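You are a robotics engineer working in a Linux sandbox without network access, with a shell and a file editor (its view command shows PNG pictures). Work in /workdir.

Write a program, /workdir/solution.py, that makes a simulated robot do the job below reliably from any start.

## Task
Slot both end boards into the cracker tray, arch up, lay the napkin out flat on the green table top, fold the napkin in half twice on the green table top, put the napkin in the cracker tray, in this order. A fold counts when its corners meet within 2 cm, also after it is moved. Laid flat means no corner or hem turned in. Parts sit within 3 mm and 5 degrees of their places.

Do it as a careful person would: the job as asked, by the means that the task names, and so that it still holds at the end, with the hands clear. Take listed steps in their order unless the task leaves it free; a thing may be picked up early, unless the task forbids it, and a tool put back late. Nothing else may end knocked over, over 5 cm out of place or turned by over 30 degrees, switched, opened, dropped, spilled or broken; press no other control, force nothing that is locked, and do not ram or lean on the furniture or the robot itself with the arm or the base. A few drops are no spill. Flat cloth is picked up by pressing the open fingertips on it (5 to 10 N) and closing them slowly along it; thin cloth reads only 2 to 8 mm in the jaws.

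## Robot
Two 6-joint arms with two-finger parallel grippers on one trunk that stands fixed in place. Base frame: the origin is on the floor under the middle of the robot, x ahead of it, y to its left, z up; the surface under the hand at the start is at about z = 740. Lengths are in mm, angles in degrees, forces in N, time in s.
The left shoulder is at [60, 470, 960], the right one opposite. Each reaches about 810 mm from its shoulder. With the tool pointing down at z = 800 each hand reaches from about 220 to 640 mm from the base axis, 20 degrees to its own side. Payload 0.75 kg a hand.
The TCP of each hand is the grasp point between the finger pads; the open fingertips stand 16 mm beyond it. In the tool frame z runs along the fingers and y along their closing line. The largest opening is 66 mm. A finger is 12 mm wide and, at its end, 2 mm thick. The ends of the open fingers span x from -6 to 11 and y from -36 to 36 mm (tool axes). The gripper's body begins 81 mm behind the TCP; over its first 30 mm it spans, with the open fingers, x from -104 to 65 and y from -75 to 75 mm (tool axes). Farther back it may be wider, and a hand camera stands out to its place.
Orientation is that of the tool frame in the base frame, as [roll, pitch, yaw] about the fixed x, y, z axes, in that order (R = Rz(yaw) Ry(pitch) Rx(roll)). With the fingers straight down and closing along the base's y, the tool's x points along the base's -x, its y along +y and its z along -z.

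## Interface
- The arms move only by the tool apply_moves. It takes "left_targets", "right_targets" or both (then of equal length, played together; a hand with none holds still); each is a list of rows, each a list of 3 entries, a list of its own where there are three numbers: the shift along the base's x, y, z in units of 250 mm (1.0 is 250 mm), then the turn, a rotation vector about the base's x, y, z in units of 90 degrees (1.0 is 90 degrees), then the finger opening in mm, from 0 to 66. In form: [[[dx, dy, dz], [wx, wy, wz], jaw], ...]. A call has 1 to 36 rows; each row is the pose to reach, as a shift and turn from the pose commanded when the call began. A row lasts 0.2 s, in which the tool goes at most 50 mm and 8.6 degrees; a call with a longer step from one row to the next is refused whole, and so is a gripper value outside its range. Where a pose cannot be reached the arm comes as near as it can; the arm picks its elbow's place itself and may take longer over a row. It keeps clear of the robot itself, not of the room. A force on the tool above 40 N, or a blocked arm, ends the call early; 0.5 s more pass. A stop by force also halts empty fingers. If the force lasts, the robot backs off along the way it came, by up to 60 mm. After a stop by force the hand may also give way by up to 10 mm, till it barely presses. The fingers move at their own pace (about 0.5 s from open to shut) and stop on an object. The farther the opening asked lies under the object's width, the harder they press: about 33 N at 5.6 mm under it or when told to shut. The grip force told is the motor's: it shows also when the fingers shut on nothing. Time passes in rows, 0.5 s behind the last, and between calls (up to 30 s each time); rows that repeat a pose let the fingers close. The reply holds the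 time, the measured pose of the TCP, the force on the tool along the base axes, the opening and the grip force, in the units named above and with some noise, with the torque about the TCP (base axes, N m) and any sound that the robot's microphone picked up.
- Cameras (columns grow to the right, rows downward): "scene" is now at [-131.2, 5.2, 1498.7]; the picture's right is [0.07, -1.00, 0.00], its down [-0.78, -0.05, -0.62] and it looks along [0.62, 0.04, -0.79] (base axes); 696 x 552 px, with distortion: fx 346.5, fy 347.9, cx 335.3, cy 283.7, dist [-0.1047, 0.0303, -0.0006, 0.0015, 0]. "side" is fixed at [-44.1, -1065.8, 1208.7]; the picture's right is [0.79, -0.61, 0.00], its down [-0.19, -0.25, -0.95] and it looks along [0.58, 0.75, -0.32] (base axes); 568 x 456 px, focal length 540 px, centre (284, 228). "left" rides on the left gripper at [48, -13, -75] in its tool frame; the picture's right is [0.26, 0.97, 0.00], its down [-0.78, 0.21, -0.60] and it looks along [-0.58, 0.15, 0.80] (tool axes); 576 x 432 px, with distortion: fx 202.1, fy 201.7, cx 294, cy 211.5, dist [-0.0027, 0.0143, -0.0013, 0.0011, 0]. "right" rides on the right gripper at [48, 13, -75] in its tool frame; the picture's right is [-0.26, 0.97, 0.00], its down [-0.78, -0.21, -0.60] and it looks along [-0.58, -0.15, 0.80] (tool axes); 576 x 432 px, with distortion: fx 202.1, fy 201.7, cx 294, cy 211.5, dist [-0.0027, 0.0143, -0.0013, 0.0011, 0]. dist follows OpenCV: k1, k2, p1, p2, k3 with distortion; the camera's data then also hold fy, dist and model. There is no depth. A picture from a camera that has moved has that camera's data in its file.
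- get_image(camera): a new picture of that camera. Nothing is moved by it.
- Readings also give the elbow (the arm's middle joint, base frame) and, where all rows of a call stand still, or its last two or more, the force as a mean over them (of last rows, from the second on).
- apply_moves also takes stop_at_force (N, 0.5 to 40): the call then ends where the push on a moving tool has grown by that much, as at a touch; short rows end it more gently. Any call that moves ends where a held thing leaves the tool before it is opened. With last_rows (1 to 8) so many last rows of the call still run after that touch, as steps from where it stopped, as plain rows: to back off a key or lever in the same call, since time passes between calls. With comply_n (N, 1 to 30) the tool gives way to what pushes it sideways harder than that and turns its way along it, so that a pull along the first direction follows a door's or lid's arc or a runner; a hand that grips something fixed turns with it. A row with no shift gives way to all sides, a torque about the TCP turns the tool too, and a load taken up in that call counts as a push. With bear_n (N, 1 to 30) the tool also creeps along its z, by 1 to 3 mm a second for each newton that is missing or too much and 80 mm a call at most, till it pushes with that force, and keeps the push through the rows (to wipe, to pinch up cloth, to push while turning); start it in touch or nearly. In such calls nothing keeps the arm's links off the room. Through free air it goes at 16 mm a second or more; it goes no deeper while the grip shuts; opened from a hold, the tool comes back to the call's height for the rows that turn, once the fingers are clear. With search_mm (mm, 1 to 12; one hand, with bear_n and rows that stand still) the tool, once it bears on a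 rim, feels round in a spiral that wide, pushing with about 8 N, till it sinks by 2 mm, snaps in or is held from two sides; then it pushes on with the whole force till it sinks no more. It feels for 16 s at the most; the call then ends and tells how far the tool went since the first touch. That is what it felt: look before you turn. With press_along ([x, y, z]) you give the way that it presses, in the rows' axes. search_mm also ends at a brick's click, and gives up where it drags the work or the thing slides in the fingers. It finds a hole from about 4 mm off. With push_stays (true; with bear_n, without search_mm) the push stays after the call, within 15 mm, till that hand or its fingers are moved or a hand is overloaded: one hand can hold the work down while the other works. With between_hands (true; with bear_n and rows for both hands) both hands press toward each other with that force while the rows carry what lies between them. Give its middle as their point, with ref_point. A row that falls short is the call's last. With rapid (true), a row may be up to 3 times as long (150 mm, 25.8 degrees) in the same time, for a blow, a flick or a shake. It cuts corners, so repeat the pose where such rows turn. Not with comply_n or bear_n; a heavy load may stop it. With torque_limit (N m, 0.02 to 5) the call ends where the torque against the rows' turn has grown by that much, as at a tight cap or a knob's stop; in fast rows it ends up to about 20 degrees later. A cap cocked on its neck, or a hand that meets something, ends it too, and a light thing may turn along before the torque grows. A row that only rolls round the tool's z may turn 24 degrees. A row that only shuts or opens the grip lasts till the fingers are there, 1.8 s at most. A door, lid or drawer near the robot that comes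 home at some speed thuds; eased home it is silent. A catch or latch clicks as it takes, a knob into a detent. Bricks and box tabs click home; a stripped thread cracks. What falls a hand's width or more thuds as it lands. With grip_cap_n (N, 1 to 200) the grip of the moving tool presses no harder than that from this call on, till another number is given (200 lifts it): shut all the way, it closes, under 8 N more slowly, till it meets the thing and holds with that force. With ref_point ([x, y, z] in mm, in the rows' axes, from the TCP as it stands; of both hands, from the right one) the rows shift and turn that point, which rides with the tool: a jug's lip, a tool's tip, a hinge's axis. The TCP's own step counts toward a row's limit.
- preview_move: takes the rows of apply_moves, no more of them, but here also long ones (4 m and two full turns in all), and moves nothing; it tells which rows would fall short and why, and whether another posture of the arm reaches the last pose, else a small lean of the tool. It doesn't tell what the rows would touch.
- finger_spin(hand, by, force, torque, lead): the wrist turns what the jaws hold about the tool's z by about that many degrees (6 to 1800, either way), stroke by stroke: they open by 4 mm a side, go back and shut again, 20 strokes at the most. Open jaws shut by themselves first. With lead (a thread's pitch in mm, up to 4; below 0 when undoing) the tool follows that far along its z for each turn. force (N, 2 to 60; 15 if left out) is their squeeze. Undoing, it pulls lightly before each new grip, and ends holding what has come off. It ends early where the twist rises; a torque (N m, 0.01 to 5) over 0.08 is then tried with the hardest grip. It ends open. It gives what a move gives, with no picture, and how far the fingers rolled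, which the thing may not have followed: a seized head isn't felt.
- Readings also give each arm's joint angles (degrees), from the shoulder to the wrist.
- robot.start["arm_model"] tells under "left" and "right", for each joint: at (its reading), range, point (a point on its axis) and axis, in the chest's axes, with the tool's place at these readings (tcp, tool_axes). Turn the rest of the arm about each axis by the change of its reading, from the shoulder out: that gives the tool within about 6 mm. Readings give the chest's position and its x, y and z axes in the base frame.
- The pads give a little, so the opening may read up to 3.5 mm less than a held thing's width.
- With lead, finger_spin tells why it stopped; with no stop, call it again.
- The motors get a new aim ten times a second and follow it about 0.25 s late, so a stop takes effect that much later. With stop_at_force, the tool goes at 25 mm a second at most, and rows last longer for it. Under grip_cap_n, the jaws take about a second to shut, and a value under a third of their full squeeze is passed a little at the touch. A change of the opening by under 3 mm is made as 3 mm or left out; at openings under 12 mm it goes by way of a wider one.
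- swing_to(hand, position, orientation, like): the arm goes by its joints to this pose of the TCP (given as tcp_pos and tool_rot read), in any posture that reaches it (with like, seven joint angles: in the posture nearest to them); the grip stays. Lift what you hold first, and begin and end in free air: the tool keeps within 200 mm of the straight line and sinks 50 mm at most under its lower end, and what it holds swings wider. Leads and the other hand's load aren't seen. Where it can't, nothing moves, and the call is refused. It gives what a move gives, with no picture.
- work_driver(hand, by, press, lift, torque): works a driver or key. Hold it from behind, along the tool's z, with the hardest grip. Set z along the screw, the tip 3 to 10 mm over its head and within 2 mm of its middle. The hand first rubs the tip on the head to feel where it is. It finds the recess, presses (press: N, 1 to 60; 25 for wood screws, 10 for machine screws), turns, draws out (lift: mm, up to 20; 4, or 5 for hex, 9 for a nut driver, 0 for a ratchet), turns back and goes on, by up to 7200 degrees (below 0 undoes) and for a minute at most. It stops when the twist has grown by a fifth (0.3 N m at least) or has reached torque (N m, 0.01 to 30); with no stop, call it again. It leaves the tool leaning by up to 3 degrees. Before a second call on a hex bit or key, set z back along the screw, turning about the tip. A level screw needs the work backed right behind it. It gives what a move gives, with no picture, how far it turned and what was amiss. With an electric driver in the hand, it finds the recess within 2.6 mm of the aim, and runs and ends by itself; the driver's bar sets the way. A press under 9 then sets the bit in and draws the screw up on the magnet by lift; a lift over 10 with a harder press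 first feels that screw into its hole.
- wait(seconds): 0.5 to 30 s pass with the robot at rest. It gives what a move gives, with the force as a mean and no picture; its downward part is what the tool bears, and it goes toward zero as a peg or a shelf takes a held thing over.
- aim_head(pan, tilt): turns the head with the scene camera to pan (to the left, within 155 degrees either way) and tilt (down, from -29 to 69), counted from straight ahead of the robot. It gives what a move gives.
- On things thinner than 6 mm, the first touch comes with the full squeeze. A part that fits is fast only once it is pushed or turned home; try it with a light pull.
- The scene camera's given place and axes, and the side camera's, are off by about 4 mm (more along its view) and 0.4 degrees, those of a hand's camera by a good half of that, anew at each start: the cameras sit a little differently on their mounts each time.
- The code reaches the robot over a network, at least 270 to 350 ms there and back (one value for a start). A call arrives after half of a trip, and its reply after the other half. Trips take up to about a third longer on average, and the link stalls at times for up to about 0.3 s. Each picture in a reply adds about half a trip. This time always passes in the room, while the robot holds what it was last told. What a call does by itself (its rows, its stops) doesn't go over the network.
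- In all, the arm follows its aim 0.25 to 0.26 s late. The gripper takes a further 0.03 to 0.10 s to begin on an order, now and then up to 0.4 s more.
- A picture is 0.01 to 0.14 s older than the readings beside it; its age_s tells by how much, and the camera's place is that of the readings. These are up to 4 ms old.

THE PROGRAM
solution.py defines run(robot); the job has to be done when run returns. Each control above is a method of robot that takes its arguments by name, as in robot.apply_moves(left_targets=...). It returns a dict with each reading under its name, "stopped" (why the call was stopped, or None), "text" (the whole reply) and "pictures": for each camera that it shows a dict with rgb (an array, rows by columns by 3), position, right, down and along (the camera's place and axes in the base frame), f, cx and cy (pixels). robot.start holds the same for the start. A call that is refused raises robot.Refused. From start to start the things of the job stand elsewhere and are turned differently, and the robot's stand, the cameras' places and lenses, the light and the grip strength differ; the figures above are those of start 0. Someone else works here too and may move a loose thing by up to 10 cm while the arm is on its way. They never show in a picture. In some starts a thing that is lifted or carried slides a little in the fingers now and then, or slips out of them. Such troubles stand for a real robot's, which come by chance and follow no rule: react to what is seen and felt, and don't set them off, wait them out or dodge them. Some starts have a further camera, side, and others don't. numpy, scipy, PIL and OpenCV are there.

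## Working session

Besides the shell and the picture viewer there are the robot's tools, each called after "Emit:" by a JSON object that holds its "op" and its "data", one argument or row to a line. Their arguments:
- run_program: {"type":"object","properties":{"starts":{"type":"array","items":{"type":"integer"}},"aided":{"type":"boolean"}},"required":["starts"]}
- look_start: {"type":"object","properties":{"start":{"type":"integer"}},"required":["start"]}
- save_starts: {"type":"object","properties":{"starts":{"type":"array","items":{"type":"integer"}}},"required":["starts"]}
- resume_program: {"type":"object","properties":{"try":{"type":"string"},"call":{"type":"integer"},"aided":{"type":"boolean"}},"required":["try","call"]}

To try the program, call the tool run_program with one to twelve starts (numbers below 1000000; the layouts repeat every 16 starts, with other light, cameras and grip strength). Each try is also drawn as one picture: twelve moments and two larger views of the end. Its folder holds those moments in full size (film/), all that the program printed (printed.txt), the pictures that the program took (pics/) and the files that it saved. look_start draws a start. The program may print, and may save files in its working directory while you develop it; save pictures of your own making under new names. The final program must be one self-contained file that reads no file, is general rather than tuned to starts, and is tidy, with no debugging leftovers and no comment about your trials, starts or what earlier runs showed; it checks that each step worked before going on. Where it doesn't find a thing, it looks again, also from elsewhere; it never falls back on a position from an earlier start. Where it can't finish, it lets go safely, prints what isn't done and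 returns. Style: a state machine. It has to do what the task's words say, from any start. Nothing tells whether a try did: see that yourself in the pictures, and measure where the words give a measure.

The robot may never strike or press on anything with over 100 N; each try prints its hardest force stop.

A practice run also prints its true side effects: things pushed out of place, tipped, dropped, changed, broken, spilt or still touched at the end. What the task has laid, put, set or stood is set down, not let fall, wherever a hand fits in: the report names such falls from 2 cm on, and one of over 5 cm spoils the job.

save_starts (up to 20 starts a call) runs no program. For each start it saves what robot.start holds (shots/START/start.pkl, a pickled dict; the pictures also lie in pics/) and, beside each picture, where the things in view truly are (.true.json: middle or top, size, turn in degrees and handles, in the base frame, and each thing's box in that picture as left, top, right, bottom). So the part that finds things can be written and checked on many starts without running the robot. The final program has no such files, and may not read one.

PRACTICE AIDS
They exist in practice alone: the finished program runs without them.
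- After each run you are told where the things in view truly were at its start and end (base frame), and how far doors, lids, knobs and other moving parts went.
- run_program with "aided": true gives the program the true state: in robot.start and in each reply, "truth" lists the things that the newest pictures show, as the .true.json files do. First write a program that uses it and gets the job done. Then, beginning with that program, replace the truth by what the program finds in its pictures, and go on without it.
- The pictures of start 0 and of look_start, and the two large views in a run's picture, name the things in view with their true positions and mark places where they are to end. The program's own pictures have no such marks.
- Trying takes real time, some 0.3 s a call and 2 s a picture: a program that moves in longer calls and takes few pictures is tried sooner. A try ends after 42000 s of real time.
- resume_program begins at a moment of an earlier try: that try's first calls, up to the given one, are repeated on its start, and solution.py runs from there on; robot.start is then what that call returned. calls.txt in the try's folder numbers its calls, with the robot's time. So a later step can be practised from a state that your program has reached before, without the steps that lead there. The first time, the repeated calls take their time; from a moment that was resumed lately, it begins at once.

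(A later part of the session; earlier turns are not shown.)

```bash
cd /workdir && cat src/g_cloth.py src/e_reach.py
```

```text
# ---------------------------------------------------------------- the napkin as the scene camera shows it

SIDE, CHECK_PERIOD = 340.0, 29.8
RIGHT_HEM, FAR_HEM, LEFT_HEM, NEAR_HEM = range(4)
FLAT_BLUNTNESS = (9.0, 7.0, 7.0, 9.0)


class Cloth:
    """The napkin's outline on the table, the four straight sides that fit it best, and the run of its checks."""

    def __init__(self, table):
        self.chart = table.chart
        self.outline = self.find_outline(table)
        mask = np.zeros(table.cloth.shape, np.uint8)
        mask = cv2.fillPoly(mask, [np.round(self.chart.cells(self.outline)[:, ::-1] * 16).astype(np.int32)], 1, shift=4) > 0
        self.points = self.chart.place(np.argwhere(mask))
        self.share = cv2.contourArea(self.outline[:, :2].astype(np.float32)) / SIDE ** 2
        self.middle = self.points.mean(axis=0)
        self.depth = self.chart.cell * (depth_in(mask) - np.where(mask, 1, 0))
        self.hull = np.sort(spatial.ConvexHull(self.outline[:, :2]).vertices)
        self.grain = self.find_grain(table.yellow, mask)
        self.corners, self.ragged = self.fit_sides()
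        sides = np.roll(self.corners, -1, axis=0) - self.corners
        self.lengths = np.linalg.norm(sides, axis=1)
        self.normals = np.array([unit(sides[k - 1] - sides[k - 3]) for k in range(4)])
        self.blunt = spatial.distance.cdist(self.corners, self.outline).min(axis=1)
        self.peaks = self.outline[(self.outline @ (self.corners - np.roll(self.corners, 2, axis=0)).T).argmax(axis=0)]
        self.skew = np.linalg.norm(self.corners[0] - self.corners[2]) - np.linalg.norm(self.corners[1] - self.corners[3])

    def find_outline(self, table):
        """Points round the cloth, counter-clockwise, where the picture's red falls off most steeply."""
        contour = max(cv2.findContours(table.cloth.astype(np.uint8), cv2.RETR_LIST, cv2.CHAIN_APPROX_NONE)[0], key=len)
        contour = contour[:, 0, ::-1].copy()
        rough = self.chart.place(contour if cv2.contourArea(contour, oriented=True) > 0 else contour[::-1])
        rough = ndimage.gaussian_filter1d(rough, 1.0, axis=0, mode="wrap")
        outward = np.cross(ndimage.gaussian_filter1d(rough, 2.0, axis=0, order=1, mode="wrap"), UP)
        outward /= np.linalg.norm(outward, axis=1, keepdims=True) + 1e-9
        steps = np.arange(-8.0, 4.1)
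        red = self.chart.value(table.red, (rough[:, None] + steps[:, None] * outward[:, None]).reshape(-1, 3))
        fall = np.maximum(-np.diff(red.reshape(len(rough), -1), axis=1), 0) ** 2 + 1e-5
        fall = ndimage.gaussian_filter1d(fall, 1.0, axis=0, mode="wrap")
        return rough + outward * (fall @ (steps[1:] - 0.5) / fall.sum(axis=1))[:, None]

    def find_grain(self, yellow, mask):
        """Per cell a complex number: its angle is four times the checks' bearing, its size (to 1) how plain they are."""
        window = ndimage.find_objects(mask.astype(np.uint8))[0]
        inside, x, y = grown(mask, -1)[window], self.chart.x[window], self.chart.y[window]

        def mean(image):
            return cv2.GaussianBlur((image * inside).astype(np.float32), (0, 0), 17 / self.chart.cell)

        weight = mean(1.0) + 1e-3
        signal, grain = yellow[window] - mean(yellow[window]) / weight, np.zeros(mask.shape, complex)
        for angle in range(0, 180, 10):
            phase = 2 * math.pi / CHECK_PERIOD * (x * heading(angle)[0] + y * heading(angle)[1])
            power = mean(signal * np.cos(phase)) ** 2 + mean(signal * np.sin(phase)) ** 2
            grain[window] += power * np.exp(4j * math.radians(angle))
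        grain[window] /= weight * mean(signal ** 2) + 1e-6
        return grain

    def fit_sides(self):
        """Corners (counter-clockwise from near right), and how far the outline strays from the side after each."""
        yaw = wrap(cv2.minAreaRect(self.outline[self.hull, :2].astype(np.float32))[2], 90)
        normals = np.array([heading(yaw - 90 + 90 * k) for k in range(4)])
        behind = (self.outline @ normals.T).max(axis=0) - self.outline @ normals.T
        lines, ragged = [], []
        for k, normal in enumerate(normals):
            along = np.cross(UP, normal)
            points = self.outline[behind.argmin(axis=1) == k]
            if len(points) < 8:
                points = self.outline[np.argsort(behind[:, k])[:8]]
            u, v = points @ along, points @ normal
            slope, level = 0.0, np.percentile(v, 70)
            for scale in (12, 6, 3, 2):
                slope, level = np.polyfit(u, v, 1, w=1 / (1 + ((v - slope * u - level) / scale) ** 2))
            slope = np.clip(slope, -0.6, 0.6)
            lines.append(np.r_[(normal - slope * along)[:2], level])
            ragged.append(np.percentile(np.abs(v - slope * u - level), 97))
        lines = np.array(lines)
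        corners = [np.linalg.solve(lines[[k - 1, k], :2], lines[[k - 1, k], 2]) for k in range(4)]
        return np.c_[corners, np.full(4, TABLE_Z)], np.array(ragged)

    @property
    def nearly_open(self):
        return self.share > 0.8 and self.lengths.min() > 260 and self.blunt.max() < 45

    @property
    def tuck(self):
        """How much of the napkin's length is missing at the near hem, on the worse side."""
        return max(SIDE + 6 - self.lengths[0] + self.blunt[0], SIDE + 6 - self.lengths[2] + self.blunt[3])

    def worst_hem(self, suspect):
        """The hem that seems most turned in. Missing length is put down to the hem on the suspect side, or else the near one."""
        bent, short = np.maximum(self.blunt - 4, 0), np.maximum(SIDE + 3 - self.lengths, 0)
        need = bent + np.roll(bent, -1) + np.maximum(self.ragged - 5, 0) + 0.5 * np.maximum(np.roll(short, 1), np.roll(short, -1))
        return np.argmax((need + 0.5) * np.where(self.normals @ suspect > 0.7, 1.6, 1) * [0.8, 0.7, 0.8, 1])

    @property
    def ears(self):
        """The corners of which just the tip is missing from the outline, as when a crease holds it upright."""
        return [k for k in range(4) if 1 <= self.blunt[k] / FLAT_BLUNTNESS[k] < 2]

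    def flaws(self, excused=()):
        """How far the napkin is from lying flat and square, leaving some corners aside; under 1 it does."""
        return max((SIDE + 6 - self.lengths.min()) / 10, max(np.delete(self.blunt / FLAT_BLUNTNESS, list(excused)), default=0),
                   self.ragged.max() / (12 + 2 * len(excused)), abs(self.skew) / 16, (1.03 - self.share) / 0.04)

    @property
    def folded(self):
        """Whether the outline is that of the napkin folded twice, with no layer standing far out."""
        return (np.abs(self.lengths - SIDE / 2 - 6).max() < 26 and self.ragged.max() < 23 and self.blunt.max() < 34
                and abs(self.skew) < 28)

    def corner_toward(self, direction):
        """The corner that points this way most nearly, and the direction in which it does."""
        k = np.argmax(self.corners @ direction)
        return self.corners[k], unit(self.corners[k] - self.corners[k - 2])

    def tips(self):
        """Indices of the outline's points at which its convex hull turns."""
        kept = self.hull
        while len(kept) > 3:
            before, here, after = (self.outline[np.roll(kept, step)] for step in (1, 0, -1))
            areas = np.cross(here - before, after - here)[:, 2]
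            if np.min(areas / np.linalg.norm(after - before, axis=1)) > 6:
                break
            kept = np.delete(kept, np.argmin(areas / np.linalg.norm(after - before, axis=1)))
        return kept

    def edges(self, leading):
        """(cost, start, end) of stretches of the outline, counter-clockwise; the more like a whole hem, the cheaper."""
        found = []
        for i, j in itertools.permutations(self.tips(), 2):
            a, b = self.outline[i], self.outline[j]
            length, along = np.linalg.norm(b - a), unit(b - a)
            outward = np.cross(along, UP)
            off = (np.roll(self.outline, -i, axis=0)[:(j - i) % len(self.outline) + 1] - a) @ outward
            if not 140 < length < 420 or off.max() > 50:
                continue
            strip = a + np.linspace(0.1, 0.9, 12)[:, None] * (b - a) - 16 * outward
            turned = (self.grain * np.exp(-4j * math.radians(bearing(along)))).real
            beyond = np.mean(np.abs((self.points[::7] - (a + b) / 2) @ along) > length / 2 + 10)
            found.append((abs(length - SIDE) / (20 if self.nearly_open else 45) + np.mean(np.maximum(off, -0.6 * off)) / 5 + 6 * beyond
                          + 2.5 * (1 - min(self.chart.value(turned, strip).mean(), 1)) + 2 * max(outward @ leading, 0), a, b))
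        return sorted(found, key=lambda edge: edge[0])

    def spot(self, target, along, gap, margin):
        """The point nearest the target at which both open fingertips stand this far inside the outline."""
        steps = np.arange(-90, 91, 2.0)
        points = (target + np.stack(np.meshgrid(steps, steps, [0.0]), axis=-1)).reshape(-1, 3)
        depth = [self.chart.value(self.depth, points + part * gap / 2 * heading(along)) for part in (-1, 0, 1)]
        points = points[np.min(depth, axis=0) >= margin]
        return points[np.linalg.norm(points - target, axis=1).argmin()] if len(points) else None


def close_view(shot, corner, axes, *steps):
    """A grid about a corner with these steps along two axes: its two coordinates, its points, and their pixels in the picture."""
    u, v = np.meshgrid(*steps, indexing="ij")
    points = corner + u[..., None] * axes[0] + v[..., None] * axes[1]
    return u, v, points, shot.pixels(points.reshape(-1, 3)).reshape(*u.shape, 2)


def dazzled(shot, corner, outward):
    """Whether the ground beyond a corner is so bright in a close view that the cloth's outline is lost."""
    *_, pixels = close_view(shot, corner, (outward, np.cross(UP, outward)), np.arange(15, 40, 2.0), np.arange(-50, 51, 2.0))
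    return np.mean(shot.sample(shot.rgb, pixels).min(axis=2) > 205) > 0.1


def find_hem(shot, point, outward):
    """(normal, distance from the origin) of the cloth's outermost edge near a point on its level; or None."""
    along = np.cross(UP, outward)
    u, v, _, pixels = close_view(shot, point, (along, outward), np.arange(-26, 27, 2.0), np.arange(-24, 24.1, 0.5))
    cloth = np.clip((shot.sample(shot.red, pixels) - 0.04) / 0.09, 0, 1)
    seen = shot.clear(pixels) & (shot.sample(shot.light, pixels) > 0.2)
    step = ndimage.correlate1d(cloth, np.array([1, 1, 1, 0, -1, -1, -1]) / 3, axis=1)
    step = np.where(ndimage.minimum_filter1d(seen, 7, axis=1), step, 0)
    rows = np.flatnonzero(step.max(axis=1) > 0.45)
    if len(rows) < 8:
        return None
    u, v = u[rows, 0], v[0, step[rows].argmax(axis=1)]
    slope, level = 0.0, np.median(v)
    for scale in (4.0, 2.0, 1.5):
        slope, level = np.polyfit(u, v, 1, w=1 / (1 + ((v - slope * u - level) / scale) ** 2))
    normal = outward - np.clip(slope, -0.2, 0.2) * along
    return normal, normal @ point + level


def find_corner(shot, corner, outward):
    """Where the two hems meet in a close view of a corner that is expected here and points this way; or None."""
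    if dazzled(shot, corner, outward):
        return corner
    normals = [rot_z(side) @ outward for side in (45, -45)]
    for _ in range(2):
        hems = [find_hem(shot, corner - 34 * other, normal) for normal, other in (normals, normals[::-1])]
        if None in hems:
            return None
        corner = np.r_[np.linalg.solve([normal[:2] for normal, _ in hems], [level for _, level in hems]), corner[2]]
    return corner


def find_diagonal(shot, corner, outward):
    """The diagonal of the checks behind a corner that points about this way."""
    ahead, aside, _, pixels = close_view(shot, corner, (outward, np.cross(UP, outward)), np.arange(-70, 0, 0.5), np.arange(-50, 50, 0.5))
    slope = np.dstack(np.gradient(cv2.GaussianBlur(shot.sample(shot.yellow, pixels), (0, 0), 2))) @ [1, 1j]
    slope = slope[(ahead < -np.abs(aside)) & grown(shot.clear(pixels), -8)]
    return rot_z(np.angle(-np.sum(slope ** 4 / (np.abs(slope) ** 2 + 1e-9)), deg=True) / 4) @ outward


def close_cloth(shot, pixels, inner):
    """Which of a grid's pixels show the napkin rather than table or wood, given some inner ones that do; or None."""
    red, yellow, light = (shot.sample(image, pixels) for image in (shot.red, shot.yellow, shot.light))
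    redder = cv2.GaussianBlur((red - np.interp(yellow, *GINGHAM_COLOURS)).astype(np.float32), (0, 0), 1.5)
    redder -= np.clip(np.median(redder[inner]), -0.03, 0.02)
    seen, marks = (light > 0.2) & shot.clear(pixels), np.zeros(inner.shape, np.int32)
    glare = (shot.sample(shot.rgb, pixels)[..., 0] > 250) & grown(grown(yellow > 0.5, 40), -38)
    marks[grown(((redder > 0.06) | (red < 0.05)) & seen, -3)] = 2
    marks[grown(((redder < 0.03) & (red > 0.085) | (yellow > 0.7)) & seen | glare, -2)] = 1
    tints = np.dstack([128 + 700 * redder, 700 * red, 128 + 60 * np.log(light + 0.02)])
    parts = patches(grown(grown((cv2.watershed(np.clip(tints, 0, 255).astype(np.uint8), marks) != 2) & seen, -4), 3))
    cloth = max(parts, key=lambda part: np.sum(part & (yellow > 0.3)), default=None)
    return None if cloth is None or np.sum(cloth & (yellow > 0.3)) < 400 else ndimage.binary_fill_holes(cloth)


def find_tips(shot, corner, outward):
    """The two outermost tips of the layers at a corner that is expected here and points this way, and the top one's; or None."""
    if dazzled(shot, corner, outward):
        return np.array([corner, corner])
    outward = find_diagonal(shot, corner, outward)
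    ahead, aside, points, pixels = close_view(
        shot, corner, (outward, np.cross(UP, outward)), np.arange(-70, 40, 0.5), np.arange(-65, 65, 0.5))
    cloth = close_cloth(shot, pixels, ahead < -30 - np.abs(aside))
    if cloth is None:
        return None
    edge = cloth & ~grown(cloth, -1) & grown(np.pad(shot.clear(pixels)[2:-2, 2:-2], 2), -12)
    surround = np.where(edge, cv2.GaussianBlur(cloth.astype(np.float32), (0, 0), 8), 1)
    near = np.linalg.norm(points - points[cloth][ahead[cloth].argmax()], axis=2) < 55
    sharp = near & (surround < 0.4) & (surround == ndimage.minimum_filter(surround, 31))
    for slant in (-0.65, 0.65):
        sharp.flat[np.where(cloth & near, ahead + slant * aside, -np.inf).argmax()] = True
    tips = list(points[sharp][np.argsort(aside[sharp])[[0, -1]]])
    top = find_top_tip(shot, np.mean(tips, axis=0), outward)
    return np.array(tips if top is None else tips + [top])


def find_top_tip(shot, corner, outward):
    """The tip of the top layer at a corner: as far out as its checks follow each other in order, with no hem between; or None."""
    *_, points, pixels = close_view(shot, corner, (rot_z(45) @ outward, rot_z(-45) @ outward), *[np.arange(-90, 30, 1.0)] * 2)
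    red, yellow, light = (shot.sample(image, pixels) for image in (shot.red, shot.yellow, shot.light * np.exp(shot.red)))
    cloth = grown((red > 0.085) & shot.clear(pixels), -5)
    shade = np.interp(yellow - np.median(yellow[:60, :60]), [-0.15, 0, 0.45], [-1, 0, 1]).astype(np.float32)
    step, crossings = np.clip(np.arange(-7, 8, dtype=np.float32) / 1.5, -1, 1), []
    for kind in itertools.product((-1, 1), (-1, 1)):
        match = np.pad(cv2.matchTemplate(shade, kind[0] * step[:, None] + kind[1] * step, cv2.TM_CCOEFF_NORMED), 7)
        crossings += [(*cell, *kind) for cell in np.argwhere((match > 0.89) & (match == ndimage.maximum_filter(match, 9)) & cloth)]
    if len(crossings) < 8:
        return None
    cells, kinds = np.hsplit(np.array(crossings), 2)
    unlike = kinds[:, None] != kinds
    linked = (np.abs(np.abs(cells[:, None] - cells) - CHECK_PERIOD / 2 * unlike).max(axis=2) < 4.5) & (unlike.sum(axis=2) == 1)
    for a, b in np.argwhere(linked):
        way = light[tuple(np.linspace(cells[a], cells[b], 15).round().astype(int).T)]
        linked[a, b] = way.min() > 0.92 * way[[0, -1]].min()
    layers = csgraph.connected_components(linked)[1]
    top = cells[layers == np.bincount(layers, np.maximum(200.0 - cells.sum(axis=1), 0)).argmax()]
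    return points[tuple(top[top.sum(axis=1).argmax()])] + outward * 13.5


# ---------------------------------------------------------------- the table at one look, and where the hands can go

PLATFORM_X, PLATFORM_TOP, NEAREST_TOUCH, LOW_THINGS = 176.0, 828.0, 230.0, 68.0
DOWN = [0.0, 0.0, -1.0]
WIDE_GAP, PINCH_GAP, STROKE_GAP = 66.0, 46.0, 12.0

# From the napkin's white checks to its yellow ones: how much yellower, and how much redder, they are than the table.
GINGHAM_COLOURS = ((-0.1, 0.0, 0.1, 0.3, 0.5, 0.9), (0.165, 0.215, 0.255, 0.305, 0.345, 0.385))


def tip_pose(point, yaw, lean=0.0, toward=None):
    """Like tool_pose, for the point between the fingertips."""
    return tool_pose(point, yaw, lean, toward) @ pose([-PAD_X, 0, -TIP])


def touch_pose(point, yaw, lean, toward, gap):
    """Like tool_pose, for the lowest part of the fingertips."""
    T = tool_pose((0, 0, 0), yaw, lean, toward)
    return shifted(T, point - touch_of(T, gap))


def touch_of(T, gap=0.0):
    ends = apply(T, box([-1.0, 9.4], [-gap / 2, gap / 2], [TIP]))
    return ends[ends[:, 2] < ends[:, 2].min() + 0.3].mean(axis=0)


def tip_of(T):
    return apply(T, [PAD_X, 0, TIP])


def tilt_of(T):
    """By how many degrees the fingertip on the tool's +y side stands higher than the other."""
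    return math.degrees(math.asin(T[2, 1]))


def about_tips(T, swing):
    """The pose turned about its fingertips by a rotation vector."""
    return pose(tip_of(T) + turn(swing) @ (T[:3, 3] - tip_of(T)), turn(swing) @ T[:3, :3])


def tipped(T, angle):
    """The pose with its tilt grown by this angle."""
    return about_tips(T, unit(np.cross(T[:3, 1], UP)) * angle)


def hand_points(gap):
    """Points on the outside of the hand behind the fingertips, in the tool's axes."""
    half, carriers = gap / 2, min(gap / 2 + 56, 75)
    return np.vstack([box([-8, 16], [-half - 11, half + 11], [-5]), box([-17, 23], [-half - 24, half + 24], [-30]),
                      box([-25, 31], [-carriers, 0, carriers], [-48]), box([70], [-25, 0, 25], [-72, -110]),
                      box([-35, -20, 15, 32, 47, 62], [-76, -38, 0, 38, 76], [-78]), box([-35, 62], [-76, 0, 76], [-110]),
                      box([-88, -70, -52], [-35, 0, 35], [-92]), box([-106], [-35, 0, 35], [-92, -130, -170, -215])])


def depth_in(mask):
    """For each cell, how many cells it lies inside the mask; below 0 outside."""
    return ndimage.distance_transform_edt(mask) - ndimage.distance_transform_edt(~mask)


def cloth_mask(shot, chart, z, allowed, least_wood=0.0):
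    """The chart's cells that the gingham covers: its yellow checks and what is not green, wood or paper round them.

    Sunlit white checks have the colour of wood, so a patch of that colour may be asked to have a least radius.
    """
    pixels = chart.pixels(shot, z)
    red, yellow, light = (shot.sample(image, pixels) for image in (shot.red, shot.yellow, shot.light))
    wood = cv2.GaussianBlur((red - np.interp(yellow, *GINGHAM_COLOURS)).astype(np.float32), (0, 0), 3 / chart.cell) > 0.045
    wood &= grown(grown(grown(wood & (yellow < 0.33), 2), -2 - least_wood / chart.cell), 1.5 * least_wood / chart.cell)
    paper = (yellow < -0.07) & (light > 0.8)
    paper = ndimage.binary_dilation(grown(paper & (yellow < -0.1), -9 / chart.cell), iterations=25, mask=paper)
    other = (red > 0.095) & (red < 0.46) & ~wood & ~grown(paper, 1) & (light * np.exp(red) > 0.8) & shot.clear(pixels) & allowed
    checks = other & (yellow > 0.3)
    pale = other & (red < 0.24) & (light > 0.7)
    near = 18 / chart.cell
    other = grown(grown(other, 2), -2)
    parts = patches(grown(checks & grown(pale, near), 1.9 * near) & grown(other, -2))
    if not parts:
        return None
    core = max(parts, key=lambda part: np.sum(part & checks))
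    if np.sum(core & checks) * chart.cell ** 2 < 250:
        return None
    return ndimage.binary_fill_holes(grown(core, 3) & other)


class Table:
    """The table top in a picture of the scene camera: the napkin, the free space and the height of all else.

    The top is seen from x = near on; its edge may lie nearer, hidden by the robot's platform.
    """

    def __init__(self, shot, tray):
        self.chart = chart = Chart((60, 960), (-760, 760), 2.0)
        green, top = table_region(shot, chart)
        pixels = chart.pixels(shot, TABLE_Z)
        light, self.yellow = shot.sample(shot.light, pixels), shot.sample(shot.yellow, pixels)
        self.red = shot.sample(shot.rgb[..., 0], pixels) / shot.table_rgb[0]
        lit = (green & (light > 0.8)).sum(axis=1)
        self.near = chart.x[np.argmax(lit > 0.45 * np.maximum(green.sum(axis=1), 200)), 0]
        hidden = shot.on_level(shot.pixels([[PLATFORM_X, 0, PLATFORM_TOP]]))[0, 0]
        self.edge = self.near + 8 if self.near > hidden + 18 else hidden - 12
        top &= chart.x >= self.near
        rim = apply(tray, box([-127, 127], [-130, 130], [0, 45]))
        beside = ~chart.polygon(np.vstack([rim, shot.on_level(shot.pixels(rim))]))
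        self.cloth = cloth_mask(shot, chart, TABLE_Z + 1, grown(top, 12) & beside, 16.0)
        self.stowed = cloth_mask(shot, chart, TABLE_Z + 14, chart.polygon(apply(tray, box([-104, 104], [-104, 104], [0]))))
        over = cloth_mask(shot, chart, TABLE_Z + WALL_TOP, chart.polygon(apply(tray, box([-170, 170], [-170, 170], [0]))))
        ring = chart.polygon(rim) & ~grown(chart.polygon(rim), -3)
        self.draped = over is not None and np.sum(over & ring) > 40
        free = green | ~shot.clear(pixels) | (False if self.cloth is None else grown(self.cloth, 4))
        free = grown(grown(free, 4), -4) & beside & top
        front = (chart.x < self.near + 8) & (chart.y < chart.y[top].max() - 10)
        self.berth = chart.cell * depth_in(free | front & beside)
        depth = chart.cell * ndimage.distance_transform_edt(~(free | front))
        paper = grown(grown(~free & (self.yellow < -0.09) & (light > 0.85), -3), 24)
        height = np.where(paper | ~top, np.minimum(3.3 * depth, 280), np.minimum(8 * depth, LOW_THINGS))
        height[~beside] = WALL_TOP
        along, aside = np.abs(apply(inverse(tray), chart.place(np.moveaxis(np.indices(height.shape), 0, -1)))[..., :2]).transpose(2, 0, 1)
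        arch = TRAY_FLOOR + np.interp(along, [50, BOARD_HALF], [BOARD_HEIGHT, 36])
        height = np.select([(along < BOARD_HALF) & (np.abs(aside - SLOT_Y) < 4), (along < 112) & (aside < 131), (along < 129) & (aside < 132)],
                           [arch, TRAY_FLOOR, WALL_TOP], height)
        height[chart.x < PLATFORM_X] = PLATFORM_TOP - TABLE_Z
        self.height = TABLE_Z + ndimage.maximum_filter(height, 7)

    def at(self, image, points):
        cells = np.clip(self.chart.cells(points).round().astype(int), 0, np.array(image.shape) - 1)
        return image[cells[..., 0], cells[..., 1]]

    def admits(self, T, gap):
        """Whether a hand at this pose keeps clear of the table and of what stands on it."""
        points = apply(T, hand_points(gap))
        return np.all(points[:, 2] > self.at(self.height, points) + 4)

    def crowding(self, points, margin, front):
        """By how many mm each set of points comes too near to other things, and reaches over this front line."""
        return (np.maximum(margin - self.at(self.berth, points).min(axis=-1), 0),
                np.maximum(front - points[..., 0].min(axis=-1), 0))

    def bears(self, arm, T, gap):
        """The arm's slack for setting the fingertips down in this pose; below 0 if it cannot."""
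        if tip_of(T)[0] < max(NEAREST_TOUCH, self.near + 4):
            return -1.0
        slack = min(arm.slack(T), arm.slack(shifted(T, UP * 45))) - 3
        return slack if slack < 0 or self.admits(T, gap) else -1.0

    def stances(self, arm, point, along, gap=PINCH_GAP, level=0.0):
        """(cost, pose) for both open fingertips on the table about a point, closing along a bearing."""
        found = []
        for yaw, lean in itertools.product((along + 90, along - 90), range(-45, 46, 5)):
            T = touch_pose(np.array([point[0], point[1], TABLE_Z + level]), yaw, lean, yaw, gap)
            slack = self.bears(arm, T, gap)
            if slack > 0:
                found.append(((lean / 25) ** 2 + effort(arm, T, slack), T))
        return found

    def holds(self, arm, point, yaw, last, twist):
        """(cost, pose) for the shut fingertips at a point in the air, as upright as may be, coming from the last pose."""
        found, outward = [], bearing(np.asarray(point) - SHOULDER[arm.name])
        roll, low = arm.joints(last)[5], point[2] < TABLE_Z + 25
        leans = [(0, 0, 0)] + [(0, lean, outward + side) for lean in range(8, 81, 8)
                               for side in (0, -35, 35, -70, 70, -120, 120, 180) if abs(side) < 60 or lean < 40]
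        leans += [(off, lean, yaw + off + side) for lean in range(6, 49, 6) for side in (0, 180)
                  for off in ({0, -twist, twist, -twist / 2, twist / 2} if low else (0,))]
        for off, lean, toward in leans:
            T = tip_pose(point, yaw + off, lean, toward)
            slack = arm.slack(T)
            if slack > 4 and abs(arm.joints(T)[5] - roll) < 120 and self.admits(T, PINCH_GAP if low else STROKE_GAP):
                found.append((lean / 30 + abs(off) / 40 + apart(T, last)[1] / 60 + max(14 - slack, 0) / 4
                              + 2 * (low and askew(T)), T))
        return found

    def carry(self, start, stations, twist=0.0):
        """Paths of poses from the start poses through stations (per arm: fingertip point and yaw), or None."""
        paths, last = {arm: [] for arm in start}, start
        for station in stations:
            found = best_together({arm: self.holds(arm, *station[arm], last[arm], twist) for arm in start}, 12)
            if found is None or any(arm.slack(blend(last[arm], T, part)) < 1
                                    for arm, T in found[1].items() for part in (0.25, 0.5, 0.75)):
                return None
            last = found[1]
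            for arm, T in last.items():
                paths[arm].append(T)
        return paths

    def strokes(self, arm, points, spin=0.0):
        """(cost, path) for fingertips that slide over the table through these points while they turn by this angle."""
        found, outward = [], bearing(max(np.subtract(points, SHOULDER[arm.name]), key=np.linalg.norm))
        for off, lean, side in itertools.product((0, -40, 40, -80, 80), range(0, 55, 9), (0, -45, 45, 180)):
            path, slack = [], 90.0 if lean or not side else -1.0
            for point, part in zip(points, np.linspace(-0.5, 0.5, len(points))):
                if slack > 0:
                    path.append(touch_pose(point, outward + 180 + off + part * spin, lean, outward + side, STROKE_GAP))
                    slack = min(slack, self.bears(arm, path[-1], STROKE_GAP))
            if slack > 0 and arm.follows(path):
                found.append(((lean / 25) ** 2 + (off / 90) ** 2 + max(11 - slack, 0) / 6, path))
        return found


def effort(arm, T, slack):
    """A cost for a pose near the end of the arm's reach or of its wrist's roll."""
    return max(11 - slack, 0) / 6 + (max(abs(arm.joints(T)[5]) - 100, 0) / 50) ** 2


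def askew(T):
    return abs(tilt_of(T)) > 0.6


def hands_apart(poses, gap):
    if len(poses) < 2:
        return True
    wrists = [apply(T, box([0], [0], [-115, -145, -175, -WRIST_TO_TCP])) for T in poses]
    bodies = [apply(T, hand_points(gap)) for T in poses]
    return math.dist(wrists[0][-1], wrists[1][-1]) > 185 and all(spatial.distance.cdist(a, b).min() > least for a, b, least in (
        (*bodies, 34), (wrists[0], bodies[1], 63), (wrists[1], bodies[0], 63)))


def best_together(options, gap):
    """The cheapest (cost, pose or path per arm) of each arm's options with which the hands keep apart, or None."""
    lists = [sorted(found, key=lambda option: option[0])[:24] for found in options.values()]
    for choice in sorted(itertools.product(*lists), key=lambda choice: sum(option[0] for option in choice)):
        if all(hands_apart(poses, gap) for poses in zip(*(np.reshape(option[1], (-1, 4, 4)) for option in choice))):
            return sum(option[0] for option in choice), {arm: option[1] for arm, option in zip(options, choice)}
    return None
```

```bash
cd /workdir && cat dev/harness.py dev/trace.py; cat dev/k3.py; ls runs | grep -E '^09[4-8]' | tr '\n' ' '
```

```text
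# ================= dev harness (not part of the final program)
import pickle, time, traceback, os, sys
np.set_printoptions(precision=1, suppress=True, linewidth=200)
def _strip(r):
    r = dict(r)
    if r.get("pictures"): r["pictures"] = {k: {a: b for a, b in p.items() if a != "rgb"} for k, p in r["pictures"].items()}
    return r
class Recorder:
    def __init__(s, robot):
        s._r, s.start, s.Refused = robot, robot.start, robot.Refused
        s.log = [("start", {}, _strip(robot.start), 0)]; s.truth = robot.start.get("truth"); s.t0 = time.time(); s.time = robot.start.get("time", 0)
        s.out = open("dev.txt", "w")
    def __getattr__(s, name):
        def f(**k):
            t = time.time()
            try: r = getattr(s._r, name)(**k)
            except s.Refused as e:
                s.log.append((name, k, {"refused": str(e)}, time.time() - t)); s.note("REFUSED", name, str(e)[:300]); raise
            s.log.append((name, k, _strip(r), time.time() - t))
            if r.get("truth"): s.truth = r["truth"]
            s.time = r.get("time", s.time)
            if r.get("stopped"): s.note("  stopped:", str(r["stopped"])[:200])
            for l in r.get("text", "").split("\n"):
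                if "reach" in l or "sound" in l or "heard" in l: s.note("  text:", l[:200])
            return r
        return f
    def thing(s, name): return [t for t in s.truth or [] if t["name"] == name and "centre" in t]
    def note(s, *a):
        print("[%d t%.0f r%.0f]" % (len(s.log) - 1, s.time, time.time() - s.t0), *a, file=s.out); s.out.flush()
    def save(s): pickle.dump(s.log, open("log.pkl", "wb"))
R = None
def note(*a): R.note(*a)
def keep(rig, extra=None):
    pickle.dump(dict(head=rig.head_error, extra=extra, arms={a.name: (a.offsets, a.mount, a.side, a.jaw) for a in (rig.left, rig.right)}), open("state_%d.pkl" % (len(R.log) - 1), "wb"))
    R.note("kept state")
def restore(rig, path):
    d = pickle.load(open(path, "rb")); rig.head_error = d["head"]; rig.head_doubt=(1.0,0.12)
    for a in (rig.left, rig.right): a.offsets, a.mount, a.side, a.jaw = d["arms"][a.name]
    return d["extra"]
def run(robot):
    global R
    R = Recorder(robot)
    try: experiment(R)
    except Exception:
        R.note(traceback.format_exc()); print(traceback.format_exc()[-150:])
    finally:
        R.save(); print("calls", len(R.log) - 1, "sim %.0f real %.0f" % (R.time, time.time() - R.t0))
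def safe(f,*a,**k):
    try: f(*a,**k)
    except Exception as e: note('HOOK FAILED',repr(e))
def wrapm(owner,name,after=None,before=None):
    f=getattr(owner,name) if not isinstance(owner,dict) else owner[name]
    def g(*a,**k):
        if before: safe(before,*a,**k)
        try: r=f(*a,**k)
        except Setback as e:
            note('SETBACK in',name,e); raise
        if after: safe(after,r,*a,**k)
        return r
    if isinstance(owner,dict): owner[name]=g
    else: setattr(owner,name,g)
def tb():
    return [(t['name'][:5],t['centre'],t['yaw'],t['tilt']) for n in ('cracker tray','end board') for t in R.thing(n)]
def keepjob(J):
    d=dict(head=J.rig.head_error,arms={a.name:(a.offsets,a.mount,a.side,a.jaw) for a in (J.left,J.right)},floor=(J.left.floor,J.right.floor),
      tray=None if J.tray is None else J.tray[0].frame.world,extra=None if J.tray is None else J.tray[0].frame.world,grip=J.joiner.grip,
      vars={k:v for k,v in vars(J).items() if k not in('haul','rig','arms','left','right','joiner','hands','tray','table','cloth','plan')})
    try: pickle.dump(d,open('state_%d.pkl'%(len(R.log)-1),'wb'))
    except Exception as e: note('keep failed',e)
    R.save()
def restorejob(J,path):
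    d=pickle.load(open(path,'rb')); restore(J.rig,path); vars(J).update(d.get('vars',{}))
    J.visits={**dict.fromkeys(STATES,0),**J.visits}; J.setbacks={**dict.fromkeys(STATES,0),**J.setbacks}
    J.tray=tray_bodies(d['extra'],J.seated); J.joiner.grip=d.get('grip'); J.left.floor,J.right.floor=d.get('floor',(0,0))
def trace_states():
    for n in STATES:
        wrapm(Job,n,before=lambda J,n=n:(note('=====',n),keepjob(J)))
def watch_after(r,J,shots,free,others=()):
    held=[b for b in free if b.frame.parent is shots[0].hand]
    D=inverse(J.drift)@J.arm.pose
    note('watch',(r*100).round().tolist(),'drift',D[:3,3]-J.arm.pose[:3,3],turn_vector(J.drift[:3,:3].T))
    note('   fit',[(b.frame.world[:3,3].round(1).tolist(),round(yaw_of(b.frame.world),1)) for b in free],[b.frame.play.change for b in held],'true',tb())
wrapm(Joiner,'measure',watch_after)
wrapm(Joiner,'go',lambda r,J,path,**k:note('go err',(inverse(J.drift)@J.arm.pose)[:3,3]-path[-1][:3,3],turn_vector((inverse(J.drift)@J.arm.pose)[:3,:3]@path[-1][:3,:3].T),'F',J.arm.force,'gap',J.arm.gap))
wrapm(Joiner,'take',lambda r,J,*a:note('took gap',J.arm.gap,'F',J.arm.force,J.grip[:3,3],tb()))
wrapm(Joiner,'pull',lambda r,J,*a:note('pulled',tb()))
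wrapm(Joiner,'lift',lambda r,J,*a:note('lifted',J.arm.gap,tb()))
wrapm(Joiner,'seat',lambda r,J,*a:note('seated',tb()))
wrapm(globals(),'plan_pull',lambda r,*a:note('plan pull',r[0][1,3],yaw_of(r[0])))
wrapm(globals(),'calibrate',lambda r,rig,sc,views,t:note('calib',len(views),r[:3,3],yaw_of(r),rig.left.offsets,rig.right.offsets,tb()))
trace_states()
def nap():
    n=R.thing('napkin')
    return (n[0]['own_corners'],'top',n[0]['top_z'],'open',n[0]['lies_open']) if n else ('unseen',)
def naps():
    n=R.thing('napkin')
    if not n: return 'unseen'
    C=np.array(n[0]['own_corners']); D=spatial.distance.pdist(C)
    return ' '.join('(%d,%d,%d)'%(c[0],c[1],c[2]-740) for c in C)+' top %d open %.2f d %s'%(n[0]['top_z']-740,n[0]['lies_open'],np.sort(D).round().astype(int))
def st(arms): return ' '.join('%s tip %s F %s gap %.1f fl %.1f'%(a.name[0],a.tip.round(),a.force.round(),a.gap,a.floor) for a in arms)
def view_after(r,J):
    c=J.cloth; note('VIEW',naps(),'stowed',J.table.stowed is not None,'near',J.table.near)
    if c is not None: note('   cloth',c.corners[:,:2].round().astype(int).tolist(),'len',c.lengths.round(),'blunt',c.blunt.round(),'rag',c.ragged.round(),'area %.2f skew %.0f flaws %.1f'%(c.share,c.skew,c.flaws()))
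wrapm(Job,'view_napkin',view_after)
wrapm(Hands,'pinch',lambda r,H,poses,*a:note('pinch',st(poses),naps()))
wrapm(Hands,'follow',lambda r,H,paths,*a,**k:note('follow',st(paths),naps()))
wrapm(Hands,'release',lambda r,H,arms,*a,**k:note('released',naps()))
wrapm(Hands,'draw',lambda r,H,paths,*a,**k:note('drawn',naps()))
wrapm(Hands,'unpinch',lambda r,H,arms,*a,**k:note('unpinched',naps()))
wrapm(Hands,'stretch',lambda r,H,a,b:(note('stretched',st([a,b]),'span %.0f'%np.linalg.norm(a.tip-b.tip)),H.rig.look()))
def posenote(poses): return ' '.join('%s %s yaw %.0f lean %.0f%s'%(a.name[0],tip_of(T)[:2].round(),tool_yaw(T),math.degrees(math.acos(min(-T[2,2],1))),' askew'*bool(askew(T))) for a,T in poses.items())
wrapm(Hands,'take',before=lambda H,poses,*a,**k:note('take',posenote(poses)))
wrapm(Hands,'draw',before=lambda H,S:note('stroke',*['%s by %s'%(posenote({a:P[0]}),(tip_of(P[-1])-tip_of(P[0]))[:2].round()) for a,P in S.items()]))
def laynote(lay): return 'end %s line %d travel %s run %d'%(lay.end[:2],lay.line,lay.travel[:2],lay.run)
wrapm(globals(),'plan_opening',lambda r,t,p,h,way:note('lay',laynote(r[0]),'FLIP' if r[0].way!=way else '',posenote({a:P[-1] for a,P in r[1].items()})))
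wrapm(globals(),'plan_fold',lambda r,*a:note('lay',r and laynote(r[1])))
wrapm(Cloth,'edges',lambda r,*a:note('edges',[(round(float(c),1),a[:2].astype(int).tolist(),b[:2].astype(int).tolist()) for c,a,b in r[:3]]))
wrapm(Job,'inspect',lambda r,J:note('END',naps(),tb()))
wrapm(Hands,'lay_out',lambda r,H,paths,*a:note('laid out',naps()))
wrapm(Hands,"bear",lambda r,H,rows,f,**k:note('  bear',f,*['%s tip %s tilt %.1f gap %.1f'%(a.name[0],a.tip.round(1),tilt_of(a.pose),a.gap) for a in rows],naps()[-22:]))
wrapm(globals(),'find_corner',lambda r,s,c,o:note('corner',c,'->',r,'out',o[:2]))
wrapm(Hands,'twist',lambda r,H,*a:note('twisted',naps()),before=lambda H,a,A,B:note('twist',posenote({a:A}),posenote({a:B})))
wrapm(Hands,"bite",lambda r,H,P,pin,arm,*a:H.rig.look(arm),before=lambda H,P,*a:note("bite",posenote(P)))
wrapm(Hands,'tips',lambda r,H,a,*k:note('sight',r[0][:2],'spread %.0f all %.0f'%r[1:],naps()))
wrapm(Hands,'straddle',lambda r,H,a,T,g,*o:note('straddled miss',(a.tip-g)[:2],naps()))
wrapm(Hands,"gather",before=lambda H,P,*a:note("gather",posenote(P)))
wrapm(Hands,'smooth',lambda r,H,*a:note('smoothed',naps()),before=lambda H,a,A,B:note('smooth',posenote({a:A}),posenote({a:B})))
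wrapm(globals(),'plan_tidy',lambda r,t,a,c,o,s:note('plan_tidy',r and (posenote({a:r[0]}),r[1])))
wrapm(Job,'tidy',lambda r,J:note('END',naps(),tb()))
def bnote(T): 
    M=T@BOARD_MIDDLE; return '%s yaw %.0f tilt %.0f'%(M[:3,3].round(),yaw_of(M),math.degrees(math.acos(np.clip(M[2,2],-1,1))))
wrapm(globals(),'spot_board',lambda r,*a:note('spot',r and bnote(r[0]),tb()))
wrapm(Joiner,'locate',lambda r,J,*a:note('located',bnote(r),tb()))
wrapm(Joiner,'close_on',lambda r,J,*a:note('closed gap',J.arm.gap,J.grip[:3,3],tb()),before=lambda J,b,o,g,*a:note('close on',posenote({J.arm:b[0].frame.world@g}),g[:3,3]))
wrapm(Joiner,'pass_on',lambda r,J:(note('passed',J.helper.gap,J.helper.force,J.arm.force),J.rig.look()))
wrapm(Joiner,'turn_upright',lambda r,J:note('upright',bnote(r),J.helper.gap))
wrapm(globals(),'plan_picking',lambda r,a,b,o,m:m==1.0 and note('plan_picking',r is not None))
wrapm(Hands,'iron',lambda r,H,*a:note('ironed',naps()),before=lambda H,a,P:note('iron',*[posenote({a:T}) for T in P]))
# per fold: corner heights in the flat state and after fold 1, own index of layers
from g1 import *
import pickle
rows=[]
for run in sys.argv[1:]:
  for d,n,Ls,i,j in folds(run):
    seg=Ls[i:j]; rel=[l for l in seg if '] released' in l]
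    if len(rel)<2: continue
    iv=[k for k in range(i) if 'VIEW' in Ls[k]][-1]
    flat=corners(Ls[iv]); A=corners(rel[0]); E=corners(rel[1]); st=np.argsort(A[:,1]); S,M=st[:2],st[2:]
    far=flat[:,0]>flat[:,0].mean(); T,B=(S if far[S[0]] else S[::-1]); I,O=(M if far[M[0]] else M[::-1])
    bl=re.search(r'blunt \[(.*?)\]',Ls[iv+1]).group(1).replace('.','').split(); sk=re.search(r'skew (\S+)',Ls[iv+1]).group(1)
    def pos(q): # index ccw from near right
        l=flat[q,1]>flat[:,1].mean(); return (2 if l else 1) if far[q] else (3 if l else 0)
    D=E-E[B]; sm=sum('===== smooth' in l for l in Ls[:i])
    rows.append((spatial.distance.pdist(E).max(),'%s.%d own I%d O%d skew%3s sm%d flatz %s blunt %s f1z %s I-O %s | T%s I%s O%s'%(d.split('start')[1].rjust(3),n,I,O,sk,sm,' '.join('%2d'%flat[q,2] for q in(B,T,I,O)),' '.join('%2s'%bl[pos(q)] for q in(B,T,I,O)),' '.join('%2d'%A[q,2] for q in(B,T,I,O)),'(%3d,%3d)'%tuple((A[I]-A[O])[:2]),*['(%3d,%3d,%2d)'%tuple(D[q]) for q in (T,I,O)])))
for r in sorted(rows): print('%2.0f'%r[0],r[1])
094_start100 094_start101 094_start102 094_start103 094_start104 094_start105 094_start106 094_start107 094_start96 094_start97 094_start98 094_start99 095_start108 095_start109 095_start110 095_start111 095_start112 095_start113 095_start114 095_start115 095_start116 095_start117 095_start118 095_start119 096_start120 096_start121 096_start122 096_start123 096_start124 096_start125 096_start126 096_start127 096_start128 096_start129 096_start130 096_start131 097_start132 097_start133 097_start134 097_start135 097_start136 097_start137 097_start138 097_start139 097_start140 097_start141 097_start142 097_start143 098_start1008 098_start1009 098_start1010 098_start1011 098_start1013 098_start1015 098_start1025 098_start1041 098_start1057 098_start1073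 098_start1089 098_start1105 
```

```bash
cd /workdir; for s in 1089 1105 1057; do echo "#### $s"; grep -E "=====|VIEW|lay end|stretched|laid out|released|SETBACK|take " runs/098_start$s/dev.txt | grep -v -E "kept|board|orient" | cut -c1-200 | awk '/hang/{f=1} f' | head -60 | grep -B12 -A8 -m1 "draw_back"; done
```

```text
#### 1089
[98 t188 r200] take l [379. 252.] yaw 122 lean 0 r [468.  98.] yaw -108 lean 40
[107 t214 r287] stretched l tip [ 410.  206. 1113.] F [-5.  3. -4.] gap 3.2 fl 2.3 r tip [ 400.   20. 1112.] F [0. 3. 0.] gap 2.0 fl -0.6 span 186
[108 t214 r289] lay end [320. 122.] line 90 travel [-1.  0.] run 360  l [355. 214.] yaw 89 lean 18 r [355.  30.] yaw -137 lean 18
[114 t231 r363] laid out (421,263,1) (423,185,1) (415,-19,2) (598,125,5) top 49 open 0.50 d [ 78 185 204 224 233 282]
[114 t231 r363] ===== spread
[116 t236 r368] VIEW (421,263,1) (423,185,1) (415,-19,2) (598,125,5) top 49 open 0.50 d [ 78 185 204 224 233 282] stowed False near 300.0
[116 t236 r368] ===== hang
[116 t236 r369] take l [373. 240.] yaw -92 lean 5 r [356.  29.] yaw -92 lean 10
[125 t268 r457] stretched l tip [ 409.  272. 1112.] F [-3.  0. -4.] gap 2.4 fl 2.5 r tip [ 404.    6. 1112.] F [2. 7. 2.] gap 1.9 fl -1.1 span 265
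[126 t268 r459] lay end [240. 158.] line 90 travel [-1.  0.] run 385  l [275. 290.] yaw -89 lean 0 r [275.  26.] yaw -84 lean 0
[131 t283 r509] released (307,313,-42) (378,185,1) (294,-13,-21) (486,146,5) top 25 open 0.38 d [115 153 216 249 251 327]
[131 t283 r509] laid out (307,313,-42) (378,185,1) (294,-13,-21) (486,146,5) top 25 open 0.38 d [115 153 216 249 251 327]
[131 t283 r509] ===== draw_back
[133 t288 r515] VIEW (307,313,-42) (378,185,1) (294,-13,-21) (486,146,5) top 25 open 0.38 d [115 153 216 249 251 327] stowed False near 300.0
[139 t306 r529] ===== spread
[146 t319 r538] SETBACK in view_napkin the napkin is not to be seen
[146 t319 r538] SETBACK in spread the napkin is not to be seen
[146 t319 r538] ===== set_down
[146 t319 r538] released (326,262,-699) (323,183,-738) (354,47,-739) (353,171,-737) top -699 open 0.27 d [ 32  88 102 124 139 220]
[146 t319 r538] ===== spread
[152 t325 r544] SETBACK in view_napkin the napkin is not to be seen
#### 1105
[112 t218 r237] take l [382. 243.] yaw 120 lean 5 r [467.  94.] yaw -110 lean 40
[121 t249 r342] stretched l tip [ 406.  225. 1110.] F [-5.  2. -5.] gap 2.6 fl 1.9 r tip [ 405.   18. 1116.] F [3. 5. 2.] gap 1.6 fl -0.6 span 207
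[122 t249 r345] lay end [320.  98.] line 90 travel [-1.  0.] run 360  l [355. 200.] yaw 86 lean 12 r [355.  -4.] yaw -158 lean 6
[128 t267 r413] laid out (420,246,1) (332,187,1) (348,-43,1) (604,130,1) top 42 open 0.54 d [106 218 231 278 298 309]
[128 t267 r413] ===== spread
[130 t273 r418] VIEW (420,246,1) (332,187,1) (348,-43,1) (604,130,1) top 42 open 0.54 d [106 218 231 278 298 309] stowed False near 300.0
[130 t273 r418] ===== hang
[130 t273 r418] take l [349. 193.] yaw -81 lean 15 r [389. -56.] yaw -81 lean 15
[139 t301 r497] stretched l tip [ 418.  261. 1111.] F [ 6. -7.  4.] gap 2.2 fl 2.7 r tip [ 417.  -32. 1115.] F [ 3.  6. -0.] gap 2.4 fl 0.3 span 293
[140 t301 r499] lay end [240. 158.] line 90 travel [-1.  0.] run 385  l [275. 303.] yaw -88 lean 0 r [275.  13.] yaw -88 lean 0
[145 t316 r539] released (345,431,-739) (362,324,-739) (352,20,-716) (365,127,-734) top -704 open 0.34 d [108 109 197 305 305 412]
[145 t316 r539] laid out (345,431,-739) (362,324,-739) (352,20,-716) (365,127,-734) top -704 open 0.34 d [108 109 197 305 305 412]
[145 t316 r539] ===== draw_back
[152 t329 r549] SETBACK in view_napkin the napkin is not to be seen
[152 t329 r549] SETBACK in draw_back the napkin is not to be seen
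[152 t329 r549] ===== set_down
[152 t329 r549] released (345,431,-739) (362,324,-739) (352,20,-716) (365,127,-734) top -704 open 0.34 d [108 109 197 305 305 412]
[152 t329 r549] ===== spread
[158 t336 r555] SETBACK in view_napkin the napkin is not to be seen
[158 t336 r555] SETBACK in spread the napkin is not to be seen
[158 t336 r555] ===== set_down
#### 1057
```

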